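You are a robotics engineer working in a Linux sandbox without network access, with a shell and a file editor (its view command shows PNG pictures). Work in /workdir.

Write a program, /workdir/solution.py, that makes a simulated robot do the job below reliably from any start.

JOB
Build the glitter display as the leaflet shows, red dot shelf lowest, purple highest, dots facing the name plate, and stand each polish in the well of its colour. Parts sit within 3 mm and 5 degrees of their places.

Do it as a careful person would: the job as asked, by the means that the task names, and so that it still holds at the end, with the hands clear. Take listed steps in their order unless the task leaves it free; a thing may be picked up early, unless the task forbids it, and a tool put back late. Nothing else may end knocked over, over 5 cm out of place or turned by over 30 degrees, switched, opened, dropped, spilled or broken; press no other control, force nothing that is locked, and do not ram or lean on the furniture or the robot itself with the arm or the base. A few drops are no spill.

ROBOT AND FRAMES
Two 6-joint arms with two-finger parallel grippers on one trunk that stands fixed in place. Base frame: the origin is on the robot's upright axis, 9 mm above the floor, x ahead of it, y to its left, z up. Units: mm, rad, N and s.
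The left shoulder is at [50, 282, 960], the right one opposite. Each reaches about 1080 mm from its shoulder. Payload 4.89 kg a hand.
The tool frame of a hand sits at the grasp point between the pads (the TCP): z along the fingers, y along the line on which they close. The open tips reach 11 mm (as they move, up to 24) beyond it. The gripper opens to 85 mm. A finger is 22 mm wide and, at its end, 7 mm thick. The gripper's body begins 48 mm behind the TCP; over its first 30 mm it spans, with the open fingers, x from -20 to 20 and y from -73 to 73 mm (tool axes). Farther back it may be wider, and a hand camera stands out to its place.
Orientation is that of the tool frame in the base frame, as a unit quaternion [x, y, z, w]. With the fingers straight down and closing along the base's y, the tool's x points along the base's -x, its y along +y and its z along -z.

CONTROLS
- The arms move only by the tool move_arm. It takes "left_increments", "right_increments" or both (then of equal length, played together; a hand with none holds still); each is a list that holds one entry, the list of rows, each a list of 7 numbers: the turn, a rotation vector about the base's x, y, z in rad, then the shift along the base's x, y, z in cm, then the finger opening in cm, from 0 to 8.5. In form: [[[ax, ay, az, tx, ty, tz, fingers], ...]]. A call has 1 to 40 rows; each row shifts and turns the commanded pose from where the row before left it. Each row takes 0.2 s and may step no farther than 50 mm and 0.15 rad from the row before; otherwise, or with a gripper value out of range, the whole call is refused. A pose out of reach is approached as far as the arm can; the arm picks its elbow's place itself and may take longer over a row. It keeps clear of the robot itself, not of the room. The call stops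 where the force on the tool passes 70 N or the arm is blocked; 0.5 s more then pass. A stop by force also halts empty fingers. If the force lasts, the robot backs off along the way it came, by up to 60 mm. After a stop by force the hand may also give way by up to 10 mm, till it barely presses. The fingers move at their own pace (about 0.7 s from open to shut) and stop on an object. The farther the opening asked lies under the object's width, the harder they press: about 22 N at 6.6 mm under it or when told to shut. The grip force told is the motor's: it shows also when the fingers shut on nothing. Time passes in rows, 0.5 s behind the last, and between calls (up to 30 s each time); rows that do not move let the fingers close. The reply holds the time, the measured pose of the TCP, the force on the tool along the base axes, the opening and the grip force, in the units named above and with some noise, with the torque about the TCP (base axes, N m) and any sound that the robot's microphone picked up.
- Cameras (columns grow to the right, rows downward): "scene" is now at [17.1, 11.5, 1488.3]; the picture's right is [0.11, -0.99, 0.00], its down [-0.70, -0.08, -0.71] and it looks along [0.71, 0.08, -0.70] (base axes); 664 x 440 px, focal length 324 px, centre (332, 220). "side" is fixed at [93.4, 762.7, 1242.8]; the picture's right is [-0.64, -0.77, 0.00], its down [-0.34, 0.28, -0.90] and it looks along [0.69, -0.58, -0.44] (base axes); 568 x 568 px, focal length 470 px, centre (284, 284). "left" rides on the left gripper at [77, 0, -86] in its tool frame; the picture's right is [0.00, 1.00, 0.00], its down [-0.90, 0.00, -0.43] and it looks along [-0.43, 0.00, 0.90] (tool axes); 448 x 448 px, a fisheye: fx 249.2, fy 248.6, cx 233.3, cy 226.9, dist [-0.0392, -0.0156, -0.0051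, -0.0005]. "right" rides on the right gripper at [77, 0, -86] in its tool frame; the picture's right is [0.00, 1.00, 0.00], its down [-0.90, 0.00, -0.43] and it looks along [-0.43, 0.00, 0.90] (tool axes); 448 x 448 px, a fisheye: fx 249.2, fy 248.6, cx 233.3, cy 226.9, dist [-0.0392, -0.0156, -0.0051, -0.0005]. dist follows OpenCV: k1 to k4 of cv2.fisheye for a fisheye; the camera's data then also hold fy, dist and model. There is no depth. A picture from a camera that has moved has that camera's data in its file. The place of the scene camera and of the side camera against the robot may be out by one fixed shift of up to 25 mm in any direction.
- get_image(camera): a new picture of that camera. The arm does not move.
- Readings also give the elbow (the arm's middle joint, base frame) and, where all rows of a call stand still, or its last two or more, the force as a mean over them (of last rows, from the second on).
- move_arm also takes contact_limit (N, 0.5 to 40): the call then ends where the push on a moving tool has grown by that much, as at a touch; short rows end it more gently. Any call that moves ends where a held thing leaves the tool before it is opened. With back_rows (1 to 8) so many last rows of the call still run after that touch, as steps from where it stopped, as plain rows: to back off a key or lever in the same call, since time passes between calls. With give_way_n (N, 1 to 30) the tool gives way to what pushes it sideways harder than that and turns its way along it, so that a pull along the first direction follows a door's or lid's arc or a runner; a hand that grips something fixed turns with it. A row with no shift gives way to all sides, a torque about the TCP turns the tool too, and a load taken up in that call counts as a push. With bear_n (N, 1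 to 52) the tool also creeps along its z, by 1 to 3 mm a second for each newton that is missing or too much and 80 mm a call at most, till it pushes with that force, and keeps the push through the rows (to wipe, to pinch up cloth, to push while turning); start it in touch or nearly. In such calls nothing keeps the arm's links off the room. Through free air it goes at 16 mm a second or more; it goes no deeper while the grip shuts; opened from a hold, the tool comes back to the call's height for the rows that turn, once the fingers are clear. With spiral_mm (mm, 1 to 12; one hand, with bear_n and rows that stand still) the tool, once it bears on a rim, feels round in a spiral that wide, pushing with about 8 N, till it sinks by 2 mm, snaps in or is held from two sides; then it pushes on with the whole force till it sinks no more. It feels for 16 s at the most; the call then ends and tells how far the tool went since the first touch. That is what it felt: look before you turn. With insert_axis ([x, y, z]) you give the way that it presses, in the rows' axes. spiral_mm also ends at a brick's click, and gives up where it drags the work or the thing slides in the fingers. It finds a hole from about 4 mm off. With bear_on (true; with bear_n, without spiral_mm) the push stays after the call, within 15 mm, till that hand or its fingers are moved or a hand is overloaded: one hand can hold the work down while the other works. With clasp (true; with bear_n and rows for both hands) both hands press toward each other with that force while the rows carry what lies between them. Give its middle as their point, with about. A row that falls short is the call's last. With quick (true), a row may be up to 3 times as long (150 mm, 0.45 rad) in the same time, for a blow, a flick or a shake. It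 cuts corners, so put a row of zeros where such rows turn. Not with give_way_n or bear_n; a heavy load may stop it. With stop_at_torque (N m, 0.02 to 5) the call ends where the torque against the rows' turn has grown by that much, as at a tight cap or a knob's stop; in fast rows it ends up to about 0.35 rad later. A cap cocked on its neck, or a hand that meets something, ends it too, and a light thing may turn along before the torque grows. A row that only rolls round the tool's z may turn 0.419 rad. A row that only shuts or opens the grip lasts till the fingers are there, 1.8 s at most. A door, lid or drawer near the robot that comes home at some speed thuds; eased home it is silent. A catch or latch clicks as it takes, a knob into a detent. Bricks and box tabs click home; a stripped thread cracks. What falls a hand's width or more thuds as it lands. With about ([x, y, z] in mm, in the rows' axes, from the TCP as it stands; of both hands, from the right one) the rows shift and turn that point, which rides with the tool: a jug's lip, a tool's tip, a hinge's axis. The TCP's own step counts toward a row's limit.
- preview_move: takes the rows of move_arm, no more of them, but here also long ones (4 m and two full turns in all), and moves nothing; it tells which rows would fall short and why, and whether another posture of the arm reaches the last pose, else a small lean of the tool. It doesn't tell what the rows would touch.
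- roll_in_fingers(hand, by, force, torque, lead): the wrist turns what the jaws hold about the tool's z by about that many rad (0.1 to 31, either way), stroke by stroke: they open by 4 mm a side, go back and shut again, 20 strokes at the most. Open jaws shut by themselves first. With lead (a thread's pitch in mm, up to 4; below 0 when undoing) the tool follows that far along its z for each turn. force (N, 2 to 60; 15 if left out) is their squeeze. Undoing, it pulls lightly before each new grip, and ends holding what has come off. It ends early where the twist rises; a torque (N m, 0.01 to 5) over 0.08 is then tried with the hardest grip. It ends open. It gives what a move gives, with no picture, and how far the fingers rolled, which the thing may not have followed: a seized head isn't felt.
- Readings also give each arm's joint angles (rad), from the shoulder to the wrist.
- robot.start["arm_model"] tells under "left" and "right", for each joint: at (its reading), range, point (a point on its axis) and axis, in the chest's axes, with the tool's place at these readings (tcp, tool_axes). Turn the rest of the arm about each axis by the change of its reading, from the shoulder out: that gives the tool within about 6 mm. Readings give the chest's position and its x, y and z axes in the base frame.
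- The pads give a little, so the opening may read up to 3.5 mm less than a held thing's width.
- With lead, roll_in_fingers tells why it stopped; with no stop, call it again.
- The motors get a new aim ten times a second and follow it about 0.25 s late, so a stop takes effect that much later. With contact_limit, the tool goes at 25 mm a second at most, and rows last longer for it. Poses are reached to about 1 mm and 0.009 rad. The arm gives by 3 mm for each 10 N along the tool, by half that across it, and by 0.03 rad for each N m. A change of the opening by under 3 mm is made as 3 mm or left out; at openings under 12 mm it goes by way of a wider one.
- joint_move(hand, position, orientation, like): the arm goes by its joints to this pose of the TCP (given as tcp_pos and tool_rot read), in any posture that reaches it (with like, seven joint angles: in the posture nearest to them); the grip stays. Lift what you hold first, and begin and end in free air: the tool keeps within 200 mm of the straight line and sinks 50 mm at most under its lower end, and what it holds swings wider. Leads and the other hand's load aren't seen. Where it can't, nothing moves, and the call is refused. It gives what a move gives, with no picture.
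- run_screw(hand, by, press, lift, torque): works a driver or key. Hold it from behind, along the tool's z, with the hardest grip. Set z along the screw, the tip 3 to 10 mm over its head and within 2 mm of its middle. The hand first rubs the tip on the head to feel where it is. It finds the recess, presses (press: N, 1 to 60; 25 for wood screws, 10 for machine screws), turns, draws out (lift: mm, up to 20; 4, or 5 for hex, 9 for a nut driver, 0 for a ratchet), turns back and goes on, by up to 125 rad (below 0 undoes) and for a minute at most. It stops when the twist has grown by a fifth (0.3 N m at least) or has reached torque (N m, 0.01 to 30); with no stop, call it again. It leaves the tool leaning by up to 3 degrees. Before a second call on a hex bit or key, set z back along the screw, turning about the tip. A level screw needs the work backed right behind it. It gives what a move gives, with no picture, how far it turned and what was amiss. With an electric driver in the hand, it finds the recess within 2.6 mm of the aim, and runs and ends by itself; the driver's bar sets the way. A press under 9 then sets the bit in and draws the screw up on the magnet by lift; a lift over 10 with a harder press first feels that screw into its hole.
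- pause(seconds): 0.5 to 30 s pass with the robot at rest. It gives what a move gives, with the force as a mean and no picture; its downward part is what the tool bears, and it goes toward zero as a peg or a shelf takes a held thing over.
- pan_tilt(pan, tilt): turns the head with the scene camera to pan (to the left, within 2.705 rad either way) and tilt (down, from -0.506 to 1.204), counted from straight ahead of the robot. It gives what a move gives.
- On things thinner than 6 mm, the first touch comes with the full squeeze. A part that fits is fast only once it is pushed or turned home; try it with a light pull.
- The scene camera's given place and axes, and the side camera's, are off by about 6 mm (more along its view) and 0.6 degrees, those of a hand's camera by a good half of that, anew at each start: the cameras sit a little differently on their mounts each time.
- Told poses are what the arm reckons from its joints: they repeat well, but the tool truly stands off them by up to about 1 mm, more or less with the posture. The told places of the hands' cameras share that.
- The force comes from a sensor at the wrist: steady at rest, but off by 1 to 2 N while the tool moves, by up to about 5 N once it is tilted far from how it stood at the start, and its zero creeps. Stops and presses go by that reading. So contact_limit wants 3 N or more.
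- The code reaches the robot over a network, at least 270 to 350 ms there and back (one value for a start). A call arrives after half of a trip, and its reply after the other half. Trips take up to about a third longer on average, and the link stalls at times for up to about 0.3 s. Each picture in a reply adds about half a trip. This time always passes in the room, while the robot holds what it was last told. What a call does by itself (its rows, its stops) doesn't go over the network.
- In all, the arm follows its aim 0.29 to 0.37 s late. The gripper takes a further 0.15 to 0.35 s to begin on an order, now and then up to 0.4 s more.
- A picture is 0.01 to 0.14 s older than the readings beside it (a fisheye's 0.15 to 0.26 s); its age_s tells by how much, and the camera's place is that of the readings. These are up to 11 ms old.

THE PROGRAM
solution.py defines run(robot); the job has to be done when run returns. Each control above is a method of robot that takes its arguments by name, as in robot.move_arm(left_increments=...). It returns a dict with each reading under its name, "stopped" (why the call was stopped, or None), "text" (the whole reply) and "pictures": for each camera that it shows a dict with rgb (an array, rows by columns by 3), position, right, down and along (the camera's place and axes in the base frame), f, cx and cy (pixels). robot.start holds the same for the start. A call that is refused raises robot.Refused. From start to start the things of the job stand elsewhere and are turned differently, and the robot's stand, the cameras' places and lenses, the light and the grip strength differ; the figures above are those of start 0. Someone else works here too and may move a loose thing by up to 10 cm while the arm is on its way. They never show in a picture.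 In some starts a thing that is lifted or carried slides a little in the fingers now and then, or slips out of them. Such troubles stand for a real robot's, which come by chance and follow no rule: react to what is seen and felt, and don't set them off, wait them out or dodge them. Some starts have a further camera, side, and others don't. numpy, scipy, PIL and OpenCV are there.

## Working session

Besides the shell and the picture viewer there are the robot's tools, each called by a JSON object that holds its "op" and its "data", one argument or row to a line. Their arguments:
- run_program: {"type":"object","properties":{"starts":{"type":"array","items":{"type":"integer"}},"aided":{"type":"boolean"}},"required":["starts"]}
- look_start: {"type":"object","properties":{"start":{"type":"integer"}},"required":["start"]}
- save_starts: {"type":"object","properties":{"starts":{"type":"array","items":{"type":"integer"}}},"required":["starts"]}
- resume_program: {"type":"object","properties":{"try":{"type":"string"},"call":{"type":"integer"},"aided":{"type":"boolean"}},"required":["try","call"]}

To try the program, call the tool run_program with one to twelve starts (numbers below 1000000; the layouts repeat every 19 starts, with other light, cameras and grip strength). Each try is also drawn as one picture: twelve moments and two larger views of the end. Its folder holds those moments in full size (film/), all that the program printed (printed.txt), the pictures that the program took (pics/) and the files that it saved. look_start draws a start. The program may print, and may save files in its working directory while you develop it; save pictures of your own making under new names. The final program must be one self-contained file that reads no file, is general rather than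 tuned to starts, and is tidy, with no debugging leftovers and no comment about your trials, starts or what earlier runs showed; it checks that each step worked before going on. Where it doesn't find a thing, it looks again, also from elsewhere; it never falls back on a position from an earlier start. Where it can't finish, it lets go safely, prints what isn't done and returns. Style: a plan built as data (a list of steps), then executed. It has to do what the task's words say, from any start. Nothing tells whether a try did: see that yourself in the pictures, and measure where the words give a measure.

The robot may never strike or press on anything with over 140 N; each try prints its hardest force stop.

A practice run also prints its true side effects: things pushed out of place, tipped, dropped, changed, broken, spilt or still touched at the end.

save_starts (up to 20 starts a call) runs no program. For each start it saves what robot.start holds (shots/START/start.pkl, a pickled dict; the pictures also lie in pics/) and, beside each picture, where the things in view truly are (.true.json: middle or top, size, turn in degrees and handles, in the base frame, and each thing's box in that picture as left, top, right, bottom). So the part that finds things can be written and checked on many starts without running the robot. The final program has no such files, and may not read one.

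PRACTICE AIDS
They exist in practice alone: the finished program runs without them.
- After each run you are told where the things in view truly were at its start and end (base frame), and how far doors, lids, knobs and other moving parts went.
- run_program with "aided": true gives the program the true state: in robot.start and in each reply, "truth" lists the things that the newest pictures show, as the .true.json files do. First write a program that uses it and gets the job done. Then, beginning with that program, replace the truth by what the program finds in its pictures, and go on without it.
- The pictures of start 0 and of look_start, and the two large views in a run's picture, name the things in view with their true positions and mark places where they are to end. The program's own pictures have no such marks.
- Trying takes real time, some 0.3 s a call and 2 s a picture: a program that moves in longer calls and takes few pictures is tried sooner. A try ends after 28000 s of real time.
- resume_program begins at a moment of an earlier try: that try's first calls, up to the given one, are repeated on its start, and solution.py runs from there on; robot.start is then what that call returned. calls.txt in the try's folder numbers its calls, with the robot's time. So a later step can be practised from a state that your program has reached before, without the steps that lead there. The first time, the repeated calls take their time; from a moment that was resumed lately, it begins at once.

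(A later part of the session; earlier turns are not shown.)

```bash
cd /workdir && ls && wc -l src/* && cat src/1_geometry.py src/2_shapes.py src/3_hand.py
```

```text
allplan.sh
build.py
cal0.py
cal1.py
colstat.py
core.py
dev.py
ed.py
events.py
exp_head.py
fakesim.py
mont.py
pick.py
pics
replay.py
runs
runviews.py
shots
solution.py
src
start0
survey_views.py
t_det.py
t_plan.py
tail.py
truthlib.py
vis0.py
   76 src/1_geometry.py
  222 src/2_shapes.py
   38 src/3_hand.py
  279 src/4_vision.py
  132 src/5_scene.py
  120 src/6_arm.py
  209 src/7_planner.py
   26 src/8_plan.py
  223 src/9_job.py
 1325 total
"""Builds the glitter display: cheeks, shelves, polishes and name plate, in the leaflet's order.

The parts are found in the pictures of the hand cameras by their colours and outlines. For each
step a grasp is chosen that suits both where the part stands and where it belongs; where there
is none, the part is first put down on a free spot and taken again. Units: mm, rad, N.
"""
from dataclasses import dataclass, field, replace
from itertools import islice, product

import cv2
import numpy as np
from scipy.spatial import Delaunay
from scipy.spatial.transform import Rotation

# ---------------------------------------------------------------------------------------------
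# Poses (4 x 4 matrices)
# ---------------------------------------------------------------------------------------------

X, Y, Z = np.eye(3)


def frame(position=(0, 0, 0), turn=(0, 0, 0)):
    pose = np.eye(4)
    pose[:3, :3] = Rotation.from_rotvec(turn).as_matrix()
    pose[:3, 3] = position
    return pose


def turn_of(pose):
    return Rotation.from_matrix(pose[:3, :3]).as_rotvec()


def lean_of(pose):
    return np.arccos(np.clip(pose[2, 2], -1, 1))


def shifted(poses, shift):
    poses = poses.copy()
    poses[..., :3, 3] += shift
    return poses


def apply(poses, points):
    """Points (n, 3) carried by one pose, or by each of several."""
    return points @ np.swapaxes(poses[..., :3, :3], -1, -2) + poses[..., None, :3, 3]


def local(pose, points):
    return (points - pose[:3, 3]) @ pose[:3, :3]


def norm(vectors):
    return np.sqrt(np.einsum("...i,...i", vectors, vectors))


def unit(vectors):
    return vectors / (norm(vectors)[..., None] + 1e-9)


def ramp(values, zero, one):
    return np.clip((values - zero) / (one - zero), 0, 1)


def grid(xs, ys, zs):
    return np.stack(np.meshgrid(xs, ys, zs, indexing="ij"), -1).reshape(-1, 3).astype(float)


def circle(count):
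    angles = np.arange(count) * 2 * np.pi / count
    return np.stack([np.cos(angles), np.sin(angles), 0 * angles], 1)


inverse = np.linalg.inv
DOWN, HALF_TURN = frame(turn=np.pi * Y), frame(turn=np.pi * Z)


# ---------------------------------------------------------------------------------------------
# The kit. Each shape has its origin in the middle of its foot and its front towards -y.
# ---------------------------------------------------------------------------------------------

ROWS = (("red", "silver", "navy"), ("gold", "green", "pink", "black"), ("purple", "orange", "teal"))
STEPS = ((-50, 22), (0, 50), (50, 78))
CHEEK_X, CHEEK_Y, PLATE_Y, SLOT_FLOOR = 113, 14.3, -82, 14
WELL_PITCH, WELL_RADIUS, WELL_FLOOR, WELL_RIM = 53.55, 18, 6.5, 14
UPRIGHT, ON_END = frame(), [frame(turn=side * np.pi / 2 * Y) for side in (-1, 1)]


def well_places(row):
    return (np.arange(len(row)) - (len(row) - 1) / 2) * WELL_PITCH


def well_outline(x, eye):
    """The border of the coloured floor of a well: its own edge, or the rim that hides it."""
    ring = circle(24)
    for z, other in ((WELL_FLOOR, WELL_RIM), (WELL_RIM, WELL_FLOOR)):
        points = WELL_RADIUS * ring + (x, 0, z)
        crossing = eye + (points - eye) * (eye[2] - other) / (eye[2] - z)
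        shows = norm(crossing - (x, 0, other)) < WELL_RADIUS
        yield points[shows], np.cross(Z, ring)[shows], ring[shows]


class Rod:
    """An upright cone about (x, y), from radius r0 at height z0 to r1 at z1."""

    def __init__(self, x, y, z0, z1, r0, r1, colour, free_ends):
        self.ends = np.array([(x, y, z0), (x, y, z1)], float)
        self.radii, self.colour, self.free_ends = (r0, r1), colour, free_ends

    def distance(self, points):
        (x, y, z0), (_, _, z1) = self.ends
        z = points[..., 2]
        across = np.hypot(points[..., 0] - x, points[..., 1] - y) - np.interp(z, (z0, z1), self.radii)
        along = np.maximum(z0 - z, z - z1)
        return np.where((across > 0) & (along > 0), np.hypot(across, along), np.maximum(across, along))

    def hides(self, eye, points):
        rays = eye - points
        nearest = np.sum((self.ends[0] - points)[:, :2] * rays[:, :2], 1) / (norm(rays[:, :2]) ** 2 + 1e-9)
        low, high = np.sort((self.ends[:, 2, None] - points[:, 2]) / (rays[:, 2] + 1e-9), 0)
        way = np.clip(np.clip(nearest, low, high), 0, 1)
        return self.distance(points + way[:, None] * rays) < 0.01

    def outline(self, eye):
        toward = unit((eye - self.ends[0]) * (1, 1, 0))
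        away = (eye - self.ends[0]) @ toward
        height, flare = self.ends[1, 2] - self.ends[0, 2], self.radii[1] - self.radii[0]
        graze = (self.radii[0] + flare * (eye[2] - self.ends[0, 2]) / height) / (away + 1e-9)
        if abs(graze) < 0.8:
            share = np.linspace(0.1, 0.9, int(height / 4))[:, None]
            for side in (-1, 1):
                out = graze * toward + side * np.sqrt(1 - graze ** 2) * np.cross(Z, toward)
                along = height * Z + flare * out
                yield self.ends[0] + self.radii[0] * out + share * along, along, out
        for end in self.free_ends:
            ring = circle(int(8 + 1.5 * self.radii[end]))
            face = Z if end else -Z
            ring = ring[(ring @ toward > graze) != ((eye - self.ends[end]) @ face > 0)]
            yield self.ends[end] + self.radii[end] * ring, np.cross(Z, ring), ring + face


class Block:
    """A row of boxes of one width, each given as (from y, to y, height)."""

    def __init__(self, width, steps, colour):
        half = width / 2
        self.colour = colour
        self.boxes = [np.array([(-half, y0, 0), (half, y1, z)], float) for y0, y1, z in steps]
        tops = [(0, y, z) for y0, y1, z in steps for y in (y0, y1)]
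        corners = np.array([(0, steps[0][0], 0), *tops, (0, steps[-1][1], 0)], float)
        following = np.roll(corners, -1, 0)
        faces = unit(np.cross(X, following - corners))
        self.edges = []
        for i, (a, b) in enumerate(zip(corners, following)):
            for start, end, other in ((a - half * X, b - half * X, -X), (a + half * X, b + half * X, X),
                                      (a - half * X, a + half * X, faces[i - 1])):
                along = unit(end - start)
                count = int(1.5 * np.sqrt(norm(end - start)))
                self.edges.append((np.linspace(start + 3 * along, end - 3 * along, count), along, faces[i], other))

    def distance(self, points):
        distances = []
        for low, high in self.boxes:
            beyond = np.maximum(low - points, points - high)
            inside = np.maximum(np.maximum(beyond[..., 0], beyond[..., 1]), beyond[..., 2])
            distances.append(norm(np.maximum(beyond, 0)) + np.minimum(inside, 0))
        return np.min(distances, 0)

    def hides(self, eye, points):
        hidden = np.zeros(len(points), bool)
        for box in self.boxes:
            ways = (box[:, None] - points) / (eye - points + 1e-9)
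            hidden |= np.maximum(ways.min(0).max(1), 0) < np.minimum(ways.max(0).min(1), 1)
        return hidden

    def outline(self, eye):
        for points, along, face, other in self.edges:
            facing = [normal for normal in (face, other) if (eye - points[0]) @ normal > 0]
            if len(facing) == 1:
                yield points, along, face + other


@dataclass(eq=False)
class Shape:
    solids: list
    paint: dict             # colour -> points that show it
    pinches: list           # (point between the pads, closing axis, width, cost)
    rests: list             # the ways in which it can lie on the table, upright first
    symmetry: int = 1       # turns about z that look alike; 0 for a round thing
    hem: float = 11         # the fingers stay above this height
    play: float = 9         # they let go by opening so much wider than the part
    wells: tuple = ()
    skin: np.ndarray = field(init=False)

    def __post_init__(self):
        skin = []
        for solid in self.solids:
            if isinstance(solid, Rod):
                skin += [end + radius * circle(8) for end, radius in zip(solid.ends, solid.radii)]
            else:
                skin += [grid(*(np.linspace(a, b, 2 + int((b - a) / 24)) for a, b in box.T)) for box in solid.boxes]
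        self.skin = np.concatenate(skin)

    def distance(self, points):
        return np.min([solid.distance(points) for solid in self.solids], 0)

    def hides(self, eye, points):
        return np.any([solid.hides(eye, points) for solid in self.solids], 0)

    def level(self, pose):
        """The height of its lowest point."""
        return apply(pose, self.skin)[:, 2].min()

    def set_down(self, pose, level):
        return shifted(pose, (level - self.level(pose)) * Z)

    def nearest_rest(self, pose):
        return max(self.rests, key=lambda rest: rest[2, :3] @ pose[2, :3])

    def turns(self):
        """The turns about z after which it looks the same."""
        count = self.symmetry or 24
        return np.array([frame(turn=2 * np.pi * i / count * Z) for i in range(count)])

    def outline(self, eye):
        """Points of the outline seen from eye, with their tangents, outward directions and inner colours."""
        lines = [(*line, solid.colour) for solid in self.solids for line in solid.outline(eye)]
        if eye[2] > 40:
            lines += [(*line, colour) for x, colour in zip(well_places(self.wells), self.wells)
                      for line in well_outline(x, eye)]
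        points, tangents, outward = (np.concatenate([np.broadcast_to(line[i], line[0].shape) for line in lines])
                                     for i in range(3))
        colours = np.concatenate([np.full(len(line[0]), line[3]) for line in lines])
        shows = ~self.hides(eye, points + 0.6 * outward) | np.isin(colours, self.wells)
        return points[shows], tangents[shows], outward[shows], colours[shows]


def plinth_shape():
    paint = {"wood": grid(np.linspace(-131, 131, 7), np.linspace(-96, 96, 5), [20]),
             "no wood": np.r_[grid([-146, 146], range(-90, 91, 45), [20]), grid(range(-120, 121, 60), [-111, 111], [20])]}
    walls = [((0, -95.2, 20), Y, 13.5, 0)] + [((x, 0, 20), X, 15.5, 1) for x in (-129.2, 129.2)]
    return Shape([Block(274, [(-102, 102, 22)], "wood")], paint, walls, [UPRIGHT], hem=16, play=6)


def cheek_shape():
    solids = [Block(16, [(y - 25, y + 25, z) for y, z in STEPS], "wood")]
    solids += [Rod(0, y, z, z + 12.6, 4, 4, "peg", [1]) for y, z in STEPS]
    paint = {"wood": np.concatenate([grid([-4, 4], [y - 20, y + 20], [4, z - 4]) for y, z in STEPS]),
             "peg": np.array([(0, y, z + 8.0) for y, z in STEPS]),
             "no peg": np.concatenate([grid([0], [y - 14, y + 14], [z + 8]) for y, z in STEPS])}
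    faces = [(-50, 11), (-12, 36), (10, 36), (38, 40), (38, 64), (50, 64), (63, 64)]
    pinches = [((0, y, z), X, 16, (y - 19) ** 2 / 3000) for y, z in faces] + [((0, 50, 68), Y, 50, 2.0)]
    return Shape(solids, paint, pinches, [UPRIGHT, *ON_END])


def shelf_shape(row):
    paint = {colour: 9 * circle(4) + (x, 0, 11) for x, colour in zip(well_places(row), row)}
    paint["wood"] = np.r_[grid([-122, -102, 102, 122], [-17, 17], [14]), grid(well_places(row[1:]), [-17, 17], [14])]
    paint["no wood"] = np.r_[grid(range(-120, 121, 80), [-33, 33], [14]), grid([-136, 136], [-12, 12], [14])]
    pinches = [((x, 0, 8), Y, 48, x ** 2 / 1200) for x in range(-60, 61, 15)]
    return Shape([Block(254, [(-24, 24, 16)], "wood")], paint, pinches, [UPRIGHT], hem=2.5, wells=row)


def plate_shape():
    paint = {"white": grid(np.linspace(-54, 54, 10), [-2, 2], [29]),
             "no white": np.r_[grid(np.linspace(-54, 54, 5), [-14, 14], [29]), grid([-68, 68], [-2, 2], [29])]}
    pinches = [((x, 0, 22), Y, 12, x ** 2 / 2500) for x in (-50, -42, -26.75, 0, 26.75, 42, 50)]
    pinches += [((x, 0, 15), Z, 30, 0) for x in (-30, 0, 30)]
    rests = [UPRIGHT, *ON_END, frame(turn=np.pi / 2 * X)]
    return Shape([Block(120, [(-6, 6, 30)], "white")], paint, pinches, rests, symmetry=2, hem=16, play=4)


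def polish_shape(colour):
    solids = [Rod(0, 0, 7, 41, 15.6, 14.2, colour, [0]), Rod(0, 0, 42.5, 76.5, 9, 8.6, "black", [0, 1])]
    paint = {"cap": grid([0], [0], [52, 61, 70]), colour: np.concatenate([11 * circle(6) + z * Z for z in (12, 26)])}
    shape = Shape(solids, paint, [((0, 0, 63), Y, 18.5, 0)], [UPRIGHT, frame(turn=1.62 * Y)], symmetry=0, hem=48)
    shape.skin = np.r_[shape.skin, 17 * circle(8)]
    return shape


@dataclass(eq=False)
class Part:
    name: str
    shape: Shape
    pose: np.ndarray = None     # where it was seen last
    found: bool = False         # whether it is known to be there still
    seat: np.ndarray = None     # its pose in the plinth, once it has been built in

    @property
    def kind(self):
        return self.name.split()[-1]

    def distance(self, points):
        return self.shape.distance(local(self.pose, points))

    def hides(self, eye, points):
        return self.shape.hides(local(self.pose, eye), local(self.pose, points))


# ---------------------------------------------------------------------------------------------
# The hand, in the tool frame
# ---------------------------------------------------------------------------------------------

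# Straight edges of one half of the open gripper, with the background to one side of each.
GRIPPER_EDGES = np.array([
    (-10.85, -42.78, 5.00, -10.90, -42.78, -22.00), (6.00, -42.61, 10.13, -6.01, -42.67, 10.26),
    (10.70, -48.60, 7.72, 10.62, -44.38, 7.54), (17.02, -28.82, -68.82, 17.02, -38.43, -57.54),
    (10.18, -13.01, -49.22, 10.17, -8.61, -49.21), (10.25, -5.39, -49.92, 10.06, -2.09, -50.71),
    (11.82, -71.85, -58.98, 11.78, -73.98, -43.11), (-11.94, -61.62, -46.02, -11.80, -59.19, -64.02),
    (7.25, -66.39, -33.94, 7.17, -62.07, -32.28), (7.74, -36.89, -73.99, 7.70, -33.47, -69.22),
    (6.91, -56.18, -21.71, 7.02, -56.06, -4.09)]).reshape(-1, 2, 3)
WIDE = 85


def fingertip(opening):
    """How far the fingertips reach beyond the TCP."""
    return np.sqrt(57.5 ** 2 - (opening / 2 - 5.7) ** 2) - 33


def hand_balls(opening):
    """Centres and radii of balls that fill the fingers, the gripper, its camera and the wrist."""
    y, tip = opening / 2, fingertip(opening)
    knuckle, heel = np.array([0, y + 7.5, tip - 44.5]), np.array([0, y + 25.5, tip - 51])
    crank = np.array([0, 56 + 0.07 * opening, -63 - 0.28 * opening])
    finger = [(grid([-7.5, 0, 7.5], [y + 3.8], tip - np.array([3.6, 12, 23, 34])), 3.8),
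              (grid([-2, 2], [y + 6.8], tip - np.array([17, 26, 35])), 6.8),
              (np.linspace(heel, crank, 4)[1:] + 4 * Y, 11),
              (grid([0], [10], [-58]), 12), (grid([0], [22], [-76]), 20)]
    finger += [(np.linspace(heel, crank, 4) + x * X, 7) for x in (-6, 6)]
    finger += [(np.linspace(knuckle, (0, 14, -75), 4) + x * X, 6.5) for x in (-12, 12)]
    groups = finger + [(centres * (1, -1, 1), radius) for centres, radius in finger]
    groups += [(grid([0], [0], [-108]), 36), (grid([0], [0], [-135, -170, -205, -242, -265]), 43),
               (grid([50], [0], [-112]), 15), (grid([78], [0], [-97]), 26)]
    return (np.concatenate([centres for centres, _ in groups]),
            np.concatenate([np.full(len(centres), radius) for centres, radius in groups]))
```

```bash
cd /workdir && cat src/4_vision.py
```

```text
# ---------------------------------------------------------------------------------------------
# Seeing
# ---------------------------------------------------------------------------------------------

# Directions in the plane of log(red / green) and log(blue / green), in degrees.
HUES = {"red": -1, "pink": 30, "purple": 58, "navy": 100, "teal": 179, "green": -143, "gold": -78, "orange": -41}
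FLAT = np.array([30, 30, 0.7, 1e-4, 1e-4, 0.3])     # how free a fit is in each of the six directions
FREE = np.array([30, 30, 30, 0.3, 0.3, 0.3])


def camera_pose(picture):
    pose = frame(picture["position"])
    pose[:3, :3] = Rotation.from_matrix(np.c_[picture["right"], picture["down"], picture["along"]]).as_matrix()
    return pose


def sample(image, pixels, mode=cv2.INTER_LINEAR):
    maps = np.float32(pixels if pixels.ndim == 3 else pixels[None])
    values = cv2.remap(image, maps, None, mode)
    return values if pixels.ndim == 3 else values[0]


class View:
    """One picture of a hand's fisheye camera, with the table's white divided out."""

    def __init__(self, picture, tool, mount, opening):
        self.tool, self.camera = tool, tool @ mount
        self.centre = np.array([picture["cx"], picture["cy"]])
        self.focal = np.array([picture["f"], picture["fy"]])
        self.bend = [*picture["dist"][::-1], 1]
        rgb = cv2.GaussianBlur(np.float32(picture["rgb"]), (0, 0), 0.7)
        least = rgb.min(2)
        self.rgb = rgb / np.median(rgb[least >= np.percentile(least, 88)], 0)
        self.maps = {}
        self.clear = np.zeros(least.shape, np.uint8)
        cv2.circle(self.clear, self.centre.astype(int), int(0.98 * picture["f"]), 1, -1)
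        centres, radii = hand_balls(opening)
        for centre, radius in zip(apply(tool, centres[:-2]), radii):
            size = picture["f"] * np.arcsin(min(1, radius / norm(centre - self.eye)))
            cv2.circle(self.clear, self.project(centre).astype(int), int(size + 4), 0, -1)
        self.clear = cv2.morphologyEx(self.clear, cv2.MORPH_OPEN, np.ones((13, 13), np.uint8))
        self.clear[[0, 1, 2, -3, -2, -1]] = self.clear[:, [0, 1, 2, -3, -2, -1]] = 0

    @property
    def eye(self):
        return self.camera[:3, 3]

    def project(self, points):
        seen = local(self.camera, points)
        aside = norm(seen[..., :2]) + 1e-9
        angle = np.minimum(np.arctan2(aside, seen[..., 2]), 1.35)
        return self.centre + self.focal * seen[..., :2] * (angle * np.polyval(self.bend, angle ** 2) / aside)[..., None]

    def shows(self, pixels):
        return sample(self.clear, pixels, cv2.INTER_NEAREST) > 0

    def map(self, colour):
        """How much each pixel looks like the colour, from 0 to 1."""
        if colour not in self.maps:
            self.maps[colour] = 1 - self.map(colour[3:]) if colour.startswith("no ") else np.float32(self.rate(colour))
        return self.maps[colour]

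    def rate(self, colour):
        red, green, blue = np.log(self.rgb + 0.05).transpose(2, 0, 1)
        chroma, hue = np.hypot(red - green, blue - green), np.degrees(np.arctan2(blue - green, red - green))
        bright = self.rgb.max(2)

        def near(angle, width):
            return ramp(np.abs((hue - angle + 180) % 360 - 180), width + 9, width)

        if colour in ("black", "cap"):
            return ramp(bright, 0.45 if colour == "black" else 0.32, 0.18) * ramp(chroma, 0.36, 0.22)
        if colour == "wood":
            return near(-42, 20) * ramp(chroma, 0.1, 0.25) * ramp(chroma, 1.25, 1.0) * ramp(self.rgb[..., 2], 0.75, 0.55)
        if colour == "peg":
            stands_out = self.rgb[..., 1] / (cv2.erode(self.rgb[..., 1], np.ones((19, 19), np.uint8)) + 0.02)
            return near(-60, 8) * ramp(chroma, 0.12, 0.24) * ramp(chroma, 0.8, 0.62) * ramp(stands_out, 1.3, 1.8)
        if colour == "groove":
            filled = cv2.morphologyEx(red, cv2.MORPH_CLOSE, np.ones((7, 7), np.uint8))
            return ramp(filled - red, 0.05, 0.4)
        if colour == "silver":
            return ramp(chroma, 0.25, 0.15) * ramp(bright, 0.25, 0.4) * (0.3 + 0.7 * ramp(blue - green, 0.005, 0.035))
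        table = ramp(chroma, 0.13, 0.07) * ramp(bright, 0.35, 0.5)
        if colour == "table":
            return table
        if colour == "white":
            light = self.rgb[..., 0]
            around = cv2.blur(light * table, (61, 61)) / (cv2.blur(table, (61, 61)) + 1e-3)
            return table * ramp(light / (around + 1e-3), 1.02, 1.14)
        vivid = ramp(chroma + bright, 1.3, 1.6) if colour == "orange" else ramp(chroma, 0.3, 0.6)
        return near(HUES[colour], 10) * vivid

    def find_edges(self, pixels, normals, colours, reach):
        """For each pixel, the offset along its normal to the likeliest edge, and that edge's strength."""
        offsets = np.arange(-reach - 2, reach + 2.1, 0.5)
        lines = pixels[:, None] + offsets[:, None] * normals[:, None]
        rgb = sample(self.rgb, lines, cv2.INTER_CUBIC)
        slope = norm(rgb[:, 4:-2] - rgb[:, 2:-4])
        strength = slope / (norm(rgb[:, 3:-3]) + 0.25)
        for colour in set(colours):
            chosen = colours == colour
            likeness = sample(self.map(colour), lines[chosen])
            inside, outside = likeness[:, :-6], likeness[:, 6:]
            strength[chosen] *= 0.15 + 0.35 * inside + 0.5 * np.maximum(inside - outside, 0)
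        strength[colours == "white"] *= 3
        peaks = (slope[:, 1:-1] >= slope[:, :-2]) & (slope[:, 1:-1] > slope[:, 2:])
        strength = np.where(peaks, strength[:, 1:-1], 0)
        best = np.argmax(strength / (1 + (offsets[4:-4] / reach) ** 2), 1)
        rows = np.arange(len(best))
        before, at, after = (slope[rows, best + i] for i in range(3))
        between = np.clip(0.25 * (before - after) / (before - 2 * at + after - 1e-9), -0.25, 0.25)
        return offsets[best + 4] + between, ramp(strength[rows, best], 0.015, 0.12)

    def image_normals(self, points, tangents):
        """Pixels, unit normals there, and how the pixel moves along its normal when the point moves."""
        pixels = self.project(points)
        change = np.stack([self.project(points + 0.01 * axis) - pixels for axis in (X, Y, Z)], -1) / 0.01
        normals = unit(np.einsum("nij,nj->ni", change, tangents))[:, ::-1] * (1, -1)
        return pixels, normals, np.einsum("ni,nij->nj", normals, change)

    def unhidden(self, points, parts):
        free = self.shows(self.project(points))
        for part in parts:
            free &= ~part.hides(self.eye, points)
        return free

    def outline(self, group, others):
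        """The visible outline of a group of parts, and what share of it is visible."""
        lines = []
        for index, part in enumerate(group):
            points, tangents, outward, colours = part.shape.outline(local(part.pose, self.eye))
            turn = part.pose[:3, :3].T
            lines.append((apply(part.pose, points), tangents @ turn, outward @ turn, colours, np.full(len(points), index)))
        points, tangents, outward, colours, owners = map(np.concatenate, zip(*lines))
        bare = np.all([(owners == i) | ~part.hides(self.eye, points + outward) for i, part in enumerate(group)], 0)
        shows = bare & self.unhidden(points + outward, others)
        return points[shows], tangents[shows], outward[shows], colours[shows], shows.sum() / max(bare.sum(), 1)


def calibrate(pictures, mount):
    """The camera's true pose on the hand, from the outline of the open gripper."""
    blend = dict(pictures[0], rgb=np.percentile([picture["rgb"] for picture in pictures], 75, axis=0))
    view = View(blend, frame(), mount, WIDE)
    edges = np.r_[GRIPPER_EDGES, (GRIPPER_EDGES * (1, -1, 1))[:, ::-1]]
    points = np.concatenate([np.linspace(a, b, 8) for a, b in edges])
    tangents = np.repeat(edges[:, 1] - edges[:, 0], 8, 0)
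    shifts = grid(*[np.arange(-12, 12.1, 1)] * 3)
    pixels, light = view.project(points - shifts[:, None]), np.log(view.rgb.mean(2) + 0.06)
    normals = view.image_normals(points, tangents)[1]
    contrast = sample(light, pixels + 4 * normals) - sample(light, pixels - 4 * normals)
    view.camera = shifted(view.camera, shifts[np.argmax(contrast.mean(1))])
    for reach in (6, 5, 4, 3, 2, 2):
        pixels, normals, pull = view.image_normals(points, tangents)
        miss, strength = view.find_edges(pixels, normals, np.full(len(points), "black"), reach)
        weight = np.sqrt(strength / (1 + (16 * miss / reach ** 2) ** 2))
        rows = -np.c_[pull, np.cross(points - view.eye, pull)]
        view.camera = nudged(view.camera, np.linalg.lstsq(rows * weight[:, None], miss * weight)[0], frame(view.eye))
    return view.camera


def nudged(pose, change, pivot):
    """The pose after a shift and a turn that are given in the frame of the pivot."""
    return pivot @ frame(change[:3], change[3:6]) @ inverse(pivot) @ pose


@dataclass
class Fit:
    pose: np.ndarray
    seen: float = 0         # share of the outline that lies in view
    edges: float = 0        # share of that which is borne out by the pictures
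    paint: float = 0        # how well the colours agree

    @property
    def score(self):
        return self.edges * self.paint


def fit_pose(group, views, others=(), freedom=FLAT, pivot=None, reaches=(7, 5, 3, 2, 2)):
    """Moves a group of parts as one until its outline lies on the edges in the pictures; fits its first part."""
    pose, total = group[0].pose, np.zeros(7)
    pivot = frame(pose[:3, 3]) if pivot is None else pivot
    stiffness = np.r_[freedom, 0.4] ** -2.0     # the seventh unknown is a swelling of the outline, in pixels
    for reach in reaches:
        found, shares = [], []
        moved = [replace(part, pose=pose @ inverse(group[0].pose) @ part.pose) for part in group]
        for view in views:
            points, tangents, outward, colours, share = view.outline(moved, others)
            shares.append(share)
            if len(points) >= 6:
                pixels, normals, pull = view.image_normals(points, tangents)
                side = np.sign(np.sum(pull * outward, 1))[:, None]
                miss, strength = view.find_edges(pixels, normals * side, colours, reach)
                pull = pull * side @ pivot[:3, :3]
                found.append(np.c_[pull, np.cross(local(pivot, points), pull), np.ones(len(miss)), miss, strength])
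        if not found:
            return Fit(group[0].pose)
        found = np.concatenate(found)
        rows, miss, strength = found[:, :7], found[:, 7], found[:, 8]
        weighted = rows * (strength / (1 + (10 * miss / reach ** 2) ** 2))[:, None] / 0.6 ** 2
        change = np.linalg.solve(weighted.T @ rows + np.diag(stiffness), weighted.T @ miss - stiffness * total)
        total += change
        pose = nudged(pose, change, pivot)
    borne_out = np.mean((np.abs(miss - rows @ change) < 1) & (strength > 0.05))
    return Fit(pose, max(shares), borne_out, paint_score(group[0].shape, pose, views, [*others, *moved[1:]]))


def paint_score(shape, pose, views, others):
    scores = []
    for colour, points in shape.paint.items():
        points = apply(pose, points)
        values = np.concatenate([sample(view.map(colour), view.project(points))[view.unhidden(points, others)]
                                 for view in views])
        if len(values):
            scores.append(values.mean())
    return np.prod(scores) ** (1 / len(scores)) if scores else 0


class Chart:
    """What several views show of a stretch of the table, as maps from above."""
    CELL = 3

    def __init__(self, views, low, high):
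        self.views, self.low = views, np.array(low, float)
        xs, ys = (np.arange(a, b, self.CELL) for a, b in zip(low, high))
        self.points = grid(xs, ys, [0]).reshape(len(xs), len(ys), 3)
        self.layers = {}

    def samples(self, colour, z):
        for view in self.views:
            pixels = view.project(self.points + z * Z)
            steep = (view.eye[2] - z) / norm(self.points + z * Z - view.eye)
            yield sample(view.map(colour), pixels), view.shows(pixels) * steep ** 4

    def layer(self, colour, z):
        if (colour, z) not in self.layers:
            values, weights = np.swapaxes(list(self.samples(colour, z)), 0, 1)
            self.layers[colour, z] = np.float32(np.sum(values * weights, 0) / (weights.sum(0) + 1e-6))
        return self.layers[colour, z]

    def disagreement(self, colour, z):
        mean = self.layer(colour, z)
        return sum(np.sum((values - mean) ** 2 * weights) for values, weights in self.samples(colour, z))

    def match(self, shape, pose):
        """How well the colours agree with the shape in this pose, when it is put at each cell."""
        score = 1
        for colour, points in shape.paint.items():
            total = 0
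            for x, y, z in apply(pose, points):
                layer = self.layer(colour, 2 * round(z / 2))
                slide = np.array([[1, 0, -y / self.CELL], [0, 1, -x / self.CELL]])
                total = total + cv2.warpAffine(layer, slide, layer.shape[::-1], flags=cv2.INTER_NEAREST)
            score = score * total / len(points)
        return score ** (1 / len(shape.paint))

    def candidates(self, shape, rests, levels, count):
        found = []
        for rest, level in product(rests, levels):
            alike = (shape.symmetry or 90) if rest is UPRIGHT else 1
            for yaw in np.radians(range(0, 360 // alike, 4 if shape.symmetry else 12)):
                pose = shape.set_down(frame(turn=yaw * Z) @ rest, level)
                score = cv2.GaussianBlur(self.match(shape, pose), (3, 3), 0)
                for _ in range(3):
                    _, best, _, cell = cv2.minMaxLoc(score)
                    found.append((best, shifted(pose, self.points[cell[::-1]])))
                    cv2.circle(score, cell, 7, 0, -1)
        chosen = []
        for score, pose in sorted(found, key=lambda entry: -entry[0]):
            if score > 0.2 and len(chosen) < count and all(gap(shape, pose, other) > 20 for other in chosen):
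                chosen.append(pose)
        return chosen


def gap(shape, pose, other):
    """The farthest that any point of the shape lies apart in the two poses."""
    points = shape.skin if shape.symmetry else shape.skin * Z
    return norm(apply(pose, points) - apply(other, points)).max()
```

```bash
cd /workdir && cat src/5_scene.py src/6_arm.py
```

```text
# ---------------------------------------------------------------------------------------------
# What stands where
# ---------------------------------------------------------------------------------------------

SURE = {"plinth": 0.5, "cheek": 0.5, "shelf": 0.6, "plate": 0.42, "polish": 0.33}    # least score of a true fit


class Trouble(Exception):
    """Something did not go as planned."""


def slot_marks(pose, views):
    """How clearly the slots show where they would be in a plinth at this pose."""
    cuts = [grid([x], PLATE_Y + np.linspace(-9, 9, 13), [20]) for x in range(-50, 51, 20)]
    cuts += [grid(x + np.linspace(-11, 11, 13), [y], [20]) for x in (-CHEEK_X, CHEEK_X) for y in (72, 78, 84)]
    return sum(sample(view.map("groove") * view.clear, view.project(apply(pose, np.array(cuts)))).max(1).sum()
               for view in views)


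class Scene:
    def __init__(self, parts):
        self.plinth = Part("plinth", plinth_shape())
        self.parts = [self.plinth, *parts]
        self.table = None       # its height
        self.ground = None      # the part of it that the kit was spread over

    def others(self, *excluded):
        return [part for part in self.parts if part.found and part not in excluded]

    def missing(self):
        return [part for part in self.parts if not part.found and part.seat is None]

    def group(self, part):
        """The part with all that is built into it."""
        return [part] + [other for other in self.parts if part is self.plinth and other.seat is not None]

    def put(self, part, pose):
        for member in self.group(part):
            member.pose, member.found = pose if member is part else pose @ member.seat, True

    def lose(self, part):
        part.seat = None
        for member in self.group(part):
            member.found = False

    def on_table(self, points):
        return self.ground.find_simplex(points[..., :2]) >= 0

    def mark_ground(self):
        self.ground = Delaunay(np.concatenate([apply(part.pose, part.shape.skin)[:, :2] for part in self.others()]))

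    def fit(self, part, guess, views, **options):
        """Fits the part, with all that is built into it, in the four views that show it best."""
        skin = apply(guess, part.shape.skin)
        views = sorted(views, key=lambda view: norm(view.eye - guess[:3, 3]) - 1000 * view.shows(view.project(skin)).mean())
        group = self.group(part)
        placed = [replace(member, pose=guess if member is part else guess @ member.seat) for member in group]
        return fit_pose(placed, views[:4], self.others(*group), **options)

    def find_table(self, views):
        """Finds the plinth, and with it the table's height."""
        chart = Chart(views, (640, -350), (1100, 450))
        level = min(range(660, 860, 10), key=lambda z: chart.disagreement("wood", z)) - 15
        fits = [self.fit(self.plinth, guess, views, freedom=FLAT + (0, 0, 20, 0, 0, 0))
                for guess in chart.candidates(self.plinth.shape, [UPRIGHT], [level], 4)]
        best = max(fits, key=lambda fit: fit.score, default=Fit(frame()))
        if best.score > SURE["plinth"]:
            self.table = best.pose[2, 3]

    def identify(self, views, low, high, fallen=False):
        """Looks for the missing parts in a stretch of the table: standing on it, or else lying anyhow."""
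        chart = Chart(views, low, high)
        for part in self.missing():
            shape, anyhow = part.shape, fallen and part is not self.plinth
            if anyhow:
                guesses = [guess for levels in ([0], range(8, 33, 8), range(40, 113, 8))
                           for guess in chart.candidates(shape, shape.rests, self.table + np.array(levels), 10)]
            else:
                guesses = chart.candidates(shape, [UPRIGHT], [self.table], 6)
            if part is self.plinth:
                guesses = [self.right_way_round(guess, views) for guess in guesses]
            fits = [self.fit(part, guess, views, freedom=FREE if anyhow else FLAT) for guess in guesses]
            fits = [self.refit(part, fit.pose, views) for fit in sorted(fits, key=lambda fit: -fit.score)[:6]]
            fits = [fit for fit in fits if fit.seen > 0.3 and self.has_room(part, fit.pose)]
            best = max(fits, key=lambda fit: fit.score, default=Fit(None))
            if fits and (anyhow or best.score < 1.2 * SURE[part.kind]): note('ident', part, best, shifted(frame(), best.pose[:3, 3] * (1, 1, 0) + self.table * Z))  #DBG
            if best.score > SURE[part.kind]:
                self.put(part, self.right_way_round(best.pose, views) if part is self.plinth else best.pose)

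    def refit(self, part, pose, views):
        """A finer fit, in which a part that is close to resting on the table does so exactly."""
        shape = part.shape
        pose = max(pose @ shape.turns(), key=lambda turned: round(shape.nearest_rest(turned)[2, :3] @ turned[2, :3], 6))
        rest = shape.nearest_rest(pose)
        if lean_of(pose @ rest.T) > 0.1 or shape.level(pose) > self.table + 4:
            return self.fit(part, pose, views, freedom=FREE)
        pose = shape.set_down(nudged(pose, np.r_[0, 0, 0, np.cross((pose @ rest.T)[:3, 2], Z)], frame(pose[:3, 3])), self.table)
        fit = self.fit(part, pose, views)
        return replace(fit, pose=shape.set_down(fit.pose, self.table))

    def has_room(self, part, pose):
        core = apply(pose, np.array([pinch[0] for pinch in part.shape.pinches], float))
        return all(other.distance(core).min() > -2 for other in self.others(*self.group(part)))

    def right_way_round(self, pose, views):
        last = self.plinth.pose
        return max(pose, pose @ HALF_TURN,
                   key=lambda turned: slot_marks(turned, views) if last is None else turned[:3, 0] @ last[:3, 0])

    def stands(self, part):
        return lean_of(part.pose) < 0.02 and abs(part.pose[2, 3] - self.table) < 1

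    def measure(self, part, view):
        """Measures a part's place anew; it is missing if the view does not show it there."""
        fit = self.fit(part, part.pose, [view])
        note('cmp', part, fit)  #DBG
        if fit.score < 0.6 * SURE[part.kind]:
            self.lose(part)
            raise Trouble(f"the {part.name} is not where it was")
        self.put(part, part.shape.set_down(fit.pose, part.shape.level(part.pose)))

    def review(self, views, parts):
        """Marks those of the parts as missing that the views should show, but do not."""
        for part in parts:
            near = [view for view in views if norm(part.pose[:2, 3] - view.eye[:2]) < 280]
            if near and part.found:
                fit = self.fit(part, part.pose, near)
                if fit.seen > 0.7 and (fit.score < 0.5 * SURE[part.kind] or gap(part.shape, part.pose, fit.pose) > 7):
                    note('LOST', part, fit)  #DBG
                    self.lose(part)


# ---------------------------------------------------------------------------------------------
# The arms
# ---------------------------------------------------------------------------------------------

UPPER_ARM, FOREARM, SIDESTEP, WRIST_LINK, HAND_LENGTH = 425, 392, 134, 100, 242
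STRETCH_LIMIT, ROLL_LIMIT = 813, 2.95


def line(start, end, step=45):
    """Poses that lead straight from start to end, one for each row of a move."""
    turn, shift = turn_of(end @ inverse(start)), end[:3, 3] - start[:3, 3]
    count = int(np.ceil(max(norm(shift) / step, norm(turn) / 0.14, 1)))
    return [frame(start[:3, 3] + share * shift, share * turn) @ frame(turn=turn_of(start))
            for share in np.arange(1, count + 1) / count]


class Arm:
    def __init__(self, robot, name):
        self.robot, self.name = robot, name
        self.root = np.add(robot.start["arm_model"][name]["point"][0], robot.start["chest position"])
        self.side = np.sign(self.root[1])
        self.home = shifted(DOWN, self.root + (420, 60 * self.side, 90))
        self.read(robot.start)
        self.aim, self.asked = self.tool, WIDE
        self.mount = self.told_mount = inverse(self.tool) @ camera_pose(robot.start["pictures"][name])
        self.load = self.held = None    # the part in the hand, and its pose in the tool frame

    def read(self, reply):
        self.tool = frame(reply[f"{self.name}_tcp_pos"], Rotation.from_quat(reply[f"{self.name}_tool_rot"]).as_rotvec())
        self.opening = reply[f"{self.name}_opening"]

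    def wrist(self, poses):
        """For tool poses: the wrist's centre, the elbow's axis, the wrist link and the forearm's end from the root."""
        centre = poses[..., :3, 3] - HAND_LENGTH * poses[..., :3, 2]
        x, y, _ = np.moveaxis(centre - self.root, -1, 0)
        heading = np.arctan2(y, x) + self.side * np.arcsin(np.minimum(SIDESTEP / np.hypot(x, y), 1))
        hinge = np.stack([-np.sin(heading), np.cos(heading), 0 * heading], -1)
        link = unit(np.cross(poses[..., :3, 2], hinge))
        return centre, hinge, link, centre - WRIST_LINK * link + self.side * SIDESTEP * hinge - self.root

    def stretch(self, poses):
        return norm(self.wrist(poses)[3])

    def roll(self, poses):
        link = self.wrist(poses)[2]
        return np.arctan2(np.sum(poses[..., :3, 1] * link, -1), -np.sum(poses[..., :3, 0] * link, -1))

    def link_balls(self, poses):
        """Centres of balls along the wrist and the forearm, for each tool pose."""
        centre, hinge, link, end = self.wrist(poses)
        span = np.minimum(norm(end), STRETCH_LIMIT)[:, None]
        angle = np.arccos(np.clip((span ** 2 + FOREARM ** 2 - UPPER_ARM ** 2) / (2 * span * FOREARM), -1, 1))
        to_elbow = np.sin(angle) * np.cross(unit(end), hinge) - np.cos(angle) * unit(end)
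        balls = [centre - way * link for way in (-15, 50, 115)]
        balls += [self.root + end - self.side * way * hinge for way in (-20, 70, 150)]
        return np.stack(balls + [self.root + end + way * to_elbow for way in (60, 120, 180, 240)], 1)

    def sweep(self, start, end):
        """Poses from start to end that keep the arm within its reach and the last joint within its range."""
        rolls = self.roll(np.array([start, end]))
        count = 2 + int(max(norm(end[:3, 3] - start[:3, 3]) / 30,
                            (norm(end[:3, 2] - start[:3, 2]) + abs(rolls[1] - rolls[0])) / 0.13))
        poses = np.linspace(start, end, count)
        poses[:, :3, 2] = unit(poses[:, :3, 2])
        poses = self.drawn_in(poses)
        link, roll = self.wrist(poses)[2], np.linspace(*rolls, count)[:, None]
        poses[:, :3, 0] = -np.cos(roll) * link - np.sin(roll) * np.cross(poses[:, :3, 2], link)
        poses[:, :3, 1] = np.cross(poses[:, :3, 2], poses[:, :3, 0])
        return poses

    def drawn_in(self, poses):
        """The poses, moved level towards the shoulder as far as is needed to reach them."""
        end = self.wrist(poses)[3]
        level = end * (1, 1, 0)
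        excess = norm(level) - np.sqrt(STRETCH_LIMIT ** 2 - end[..., 2] ** 2)
        return shifted(poses, -unit(level) * np.maximum(excess, 0)[..., None])

    def send(self, poses, **options):
        rows = [[*turn_of(b @ inverse(a)).tolist(), *((b - a)[:3, 3] / 10).tolist(), self.asked / 10]
                for a, b in zip([self.aim, *poses], poses)]
        try:
            reply = self.robot.move_arm(**{f"{self.name}_increments": [rows]}, **options)
        except self.robot.Refused as refusal:
            raise Trouble(f"a move was refused: {refusal}") from refusal
        self.read(reply)
        self.aim = self.tool if reply["stopped"] or "bear_n" in options else poses[-1]
        if self.load and ("left the tool" in (reply["stopped"] or "") or self.opening < 6):
            raise Trouble("it slipped out of the fingers")
        return reply["stopped"]

    def follow(self, way, settle=0):
        """Moves through free air along the poses."""
        poses = [pose for a, b in zip([self.aim, *way], way) for pose in line(a, b)] + [way[-1]] * settle
        for first in range(0, len(poses), 40):
            stopped = self.send(poses[first:first + 40])
            if stopped:
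                raise Trouble(f"the {self.name} arm stopped: {stopped}")
        if norm(self.tool[:3, 3] - way[-1][:3, 3]) > 5:
            self.aim = self.tool
            raise Trouble(f"the {self.name} arm fell short")

    def feel(self, way, force):
        """Moves slowly along the poses, and very slowly to the last, until it meets something."""
        poses = [pose for a, b in zip([self.aim, *way], way) for pose in line(a, b, 3 if b is way[-1] else 10)]
        return any(self.send(poses[first:first + 40], contact_limit=force) for first in range(0, len(poses), 40))

    def grip(self, opening):
        self.asked = opening
        self.send([self.aim])

    def picture(self):
        return self.robot.get_image(camera=self.name)["pictures"][self.name]

    def view(self, picture):
        return View(picture, camera_pose(picture) @ inverse(self.told_mount), self.mount, min(self.opening, WIDE))

    def look(self):
        return self.view(self.picture())
```

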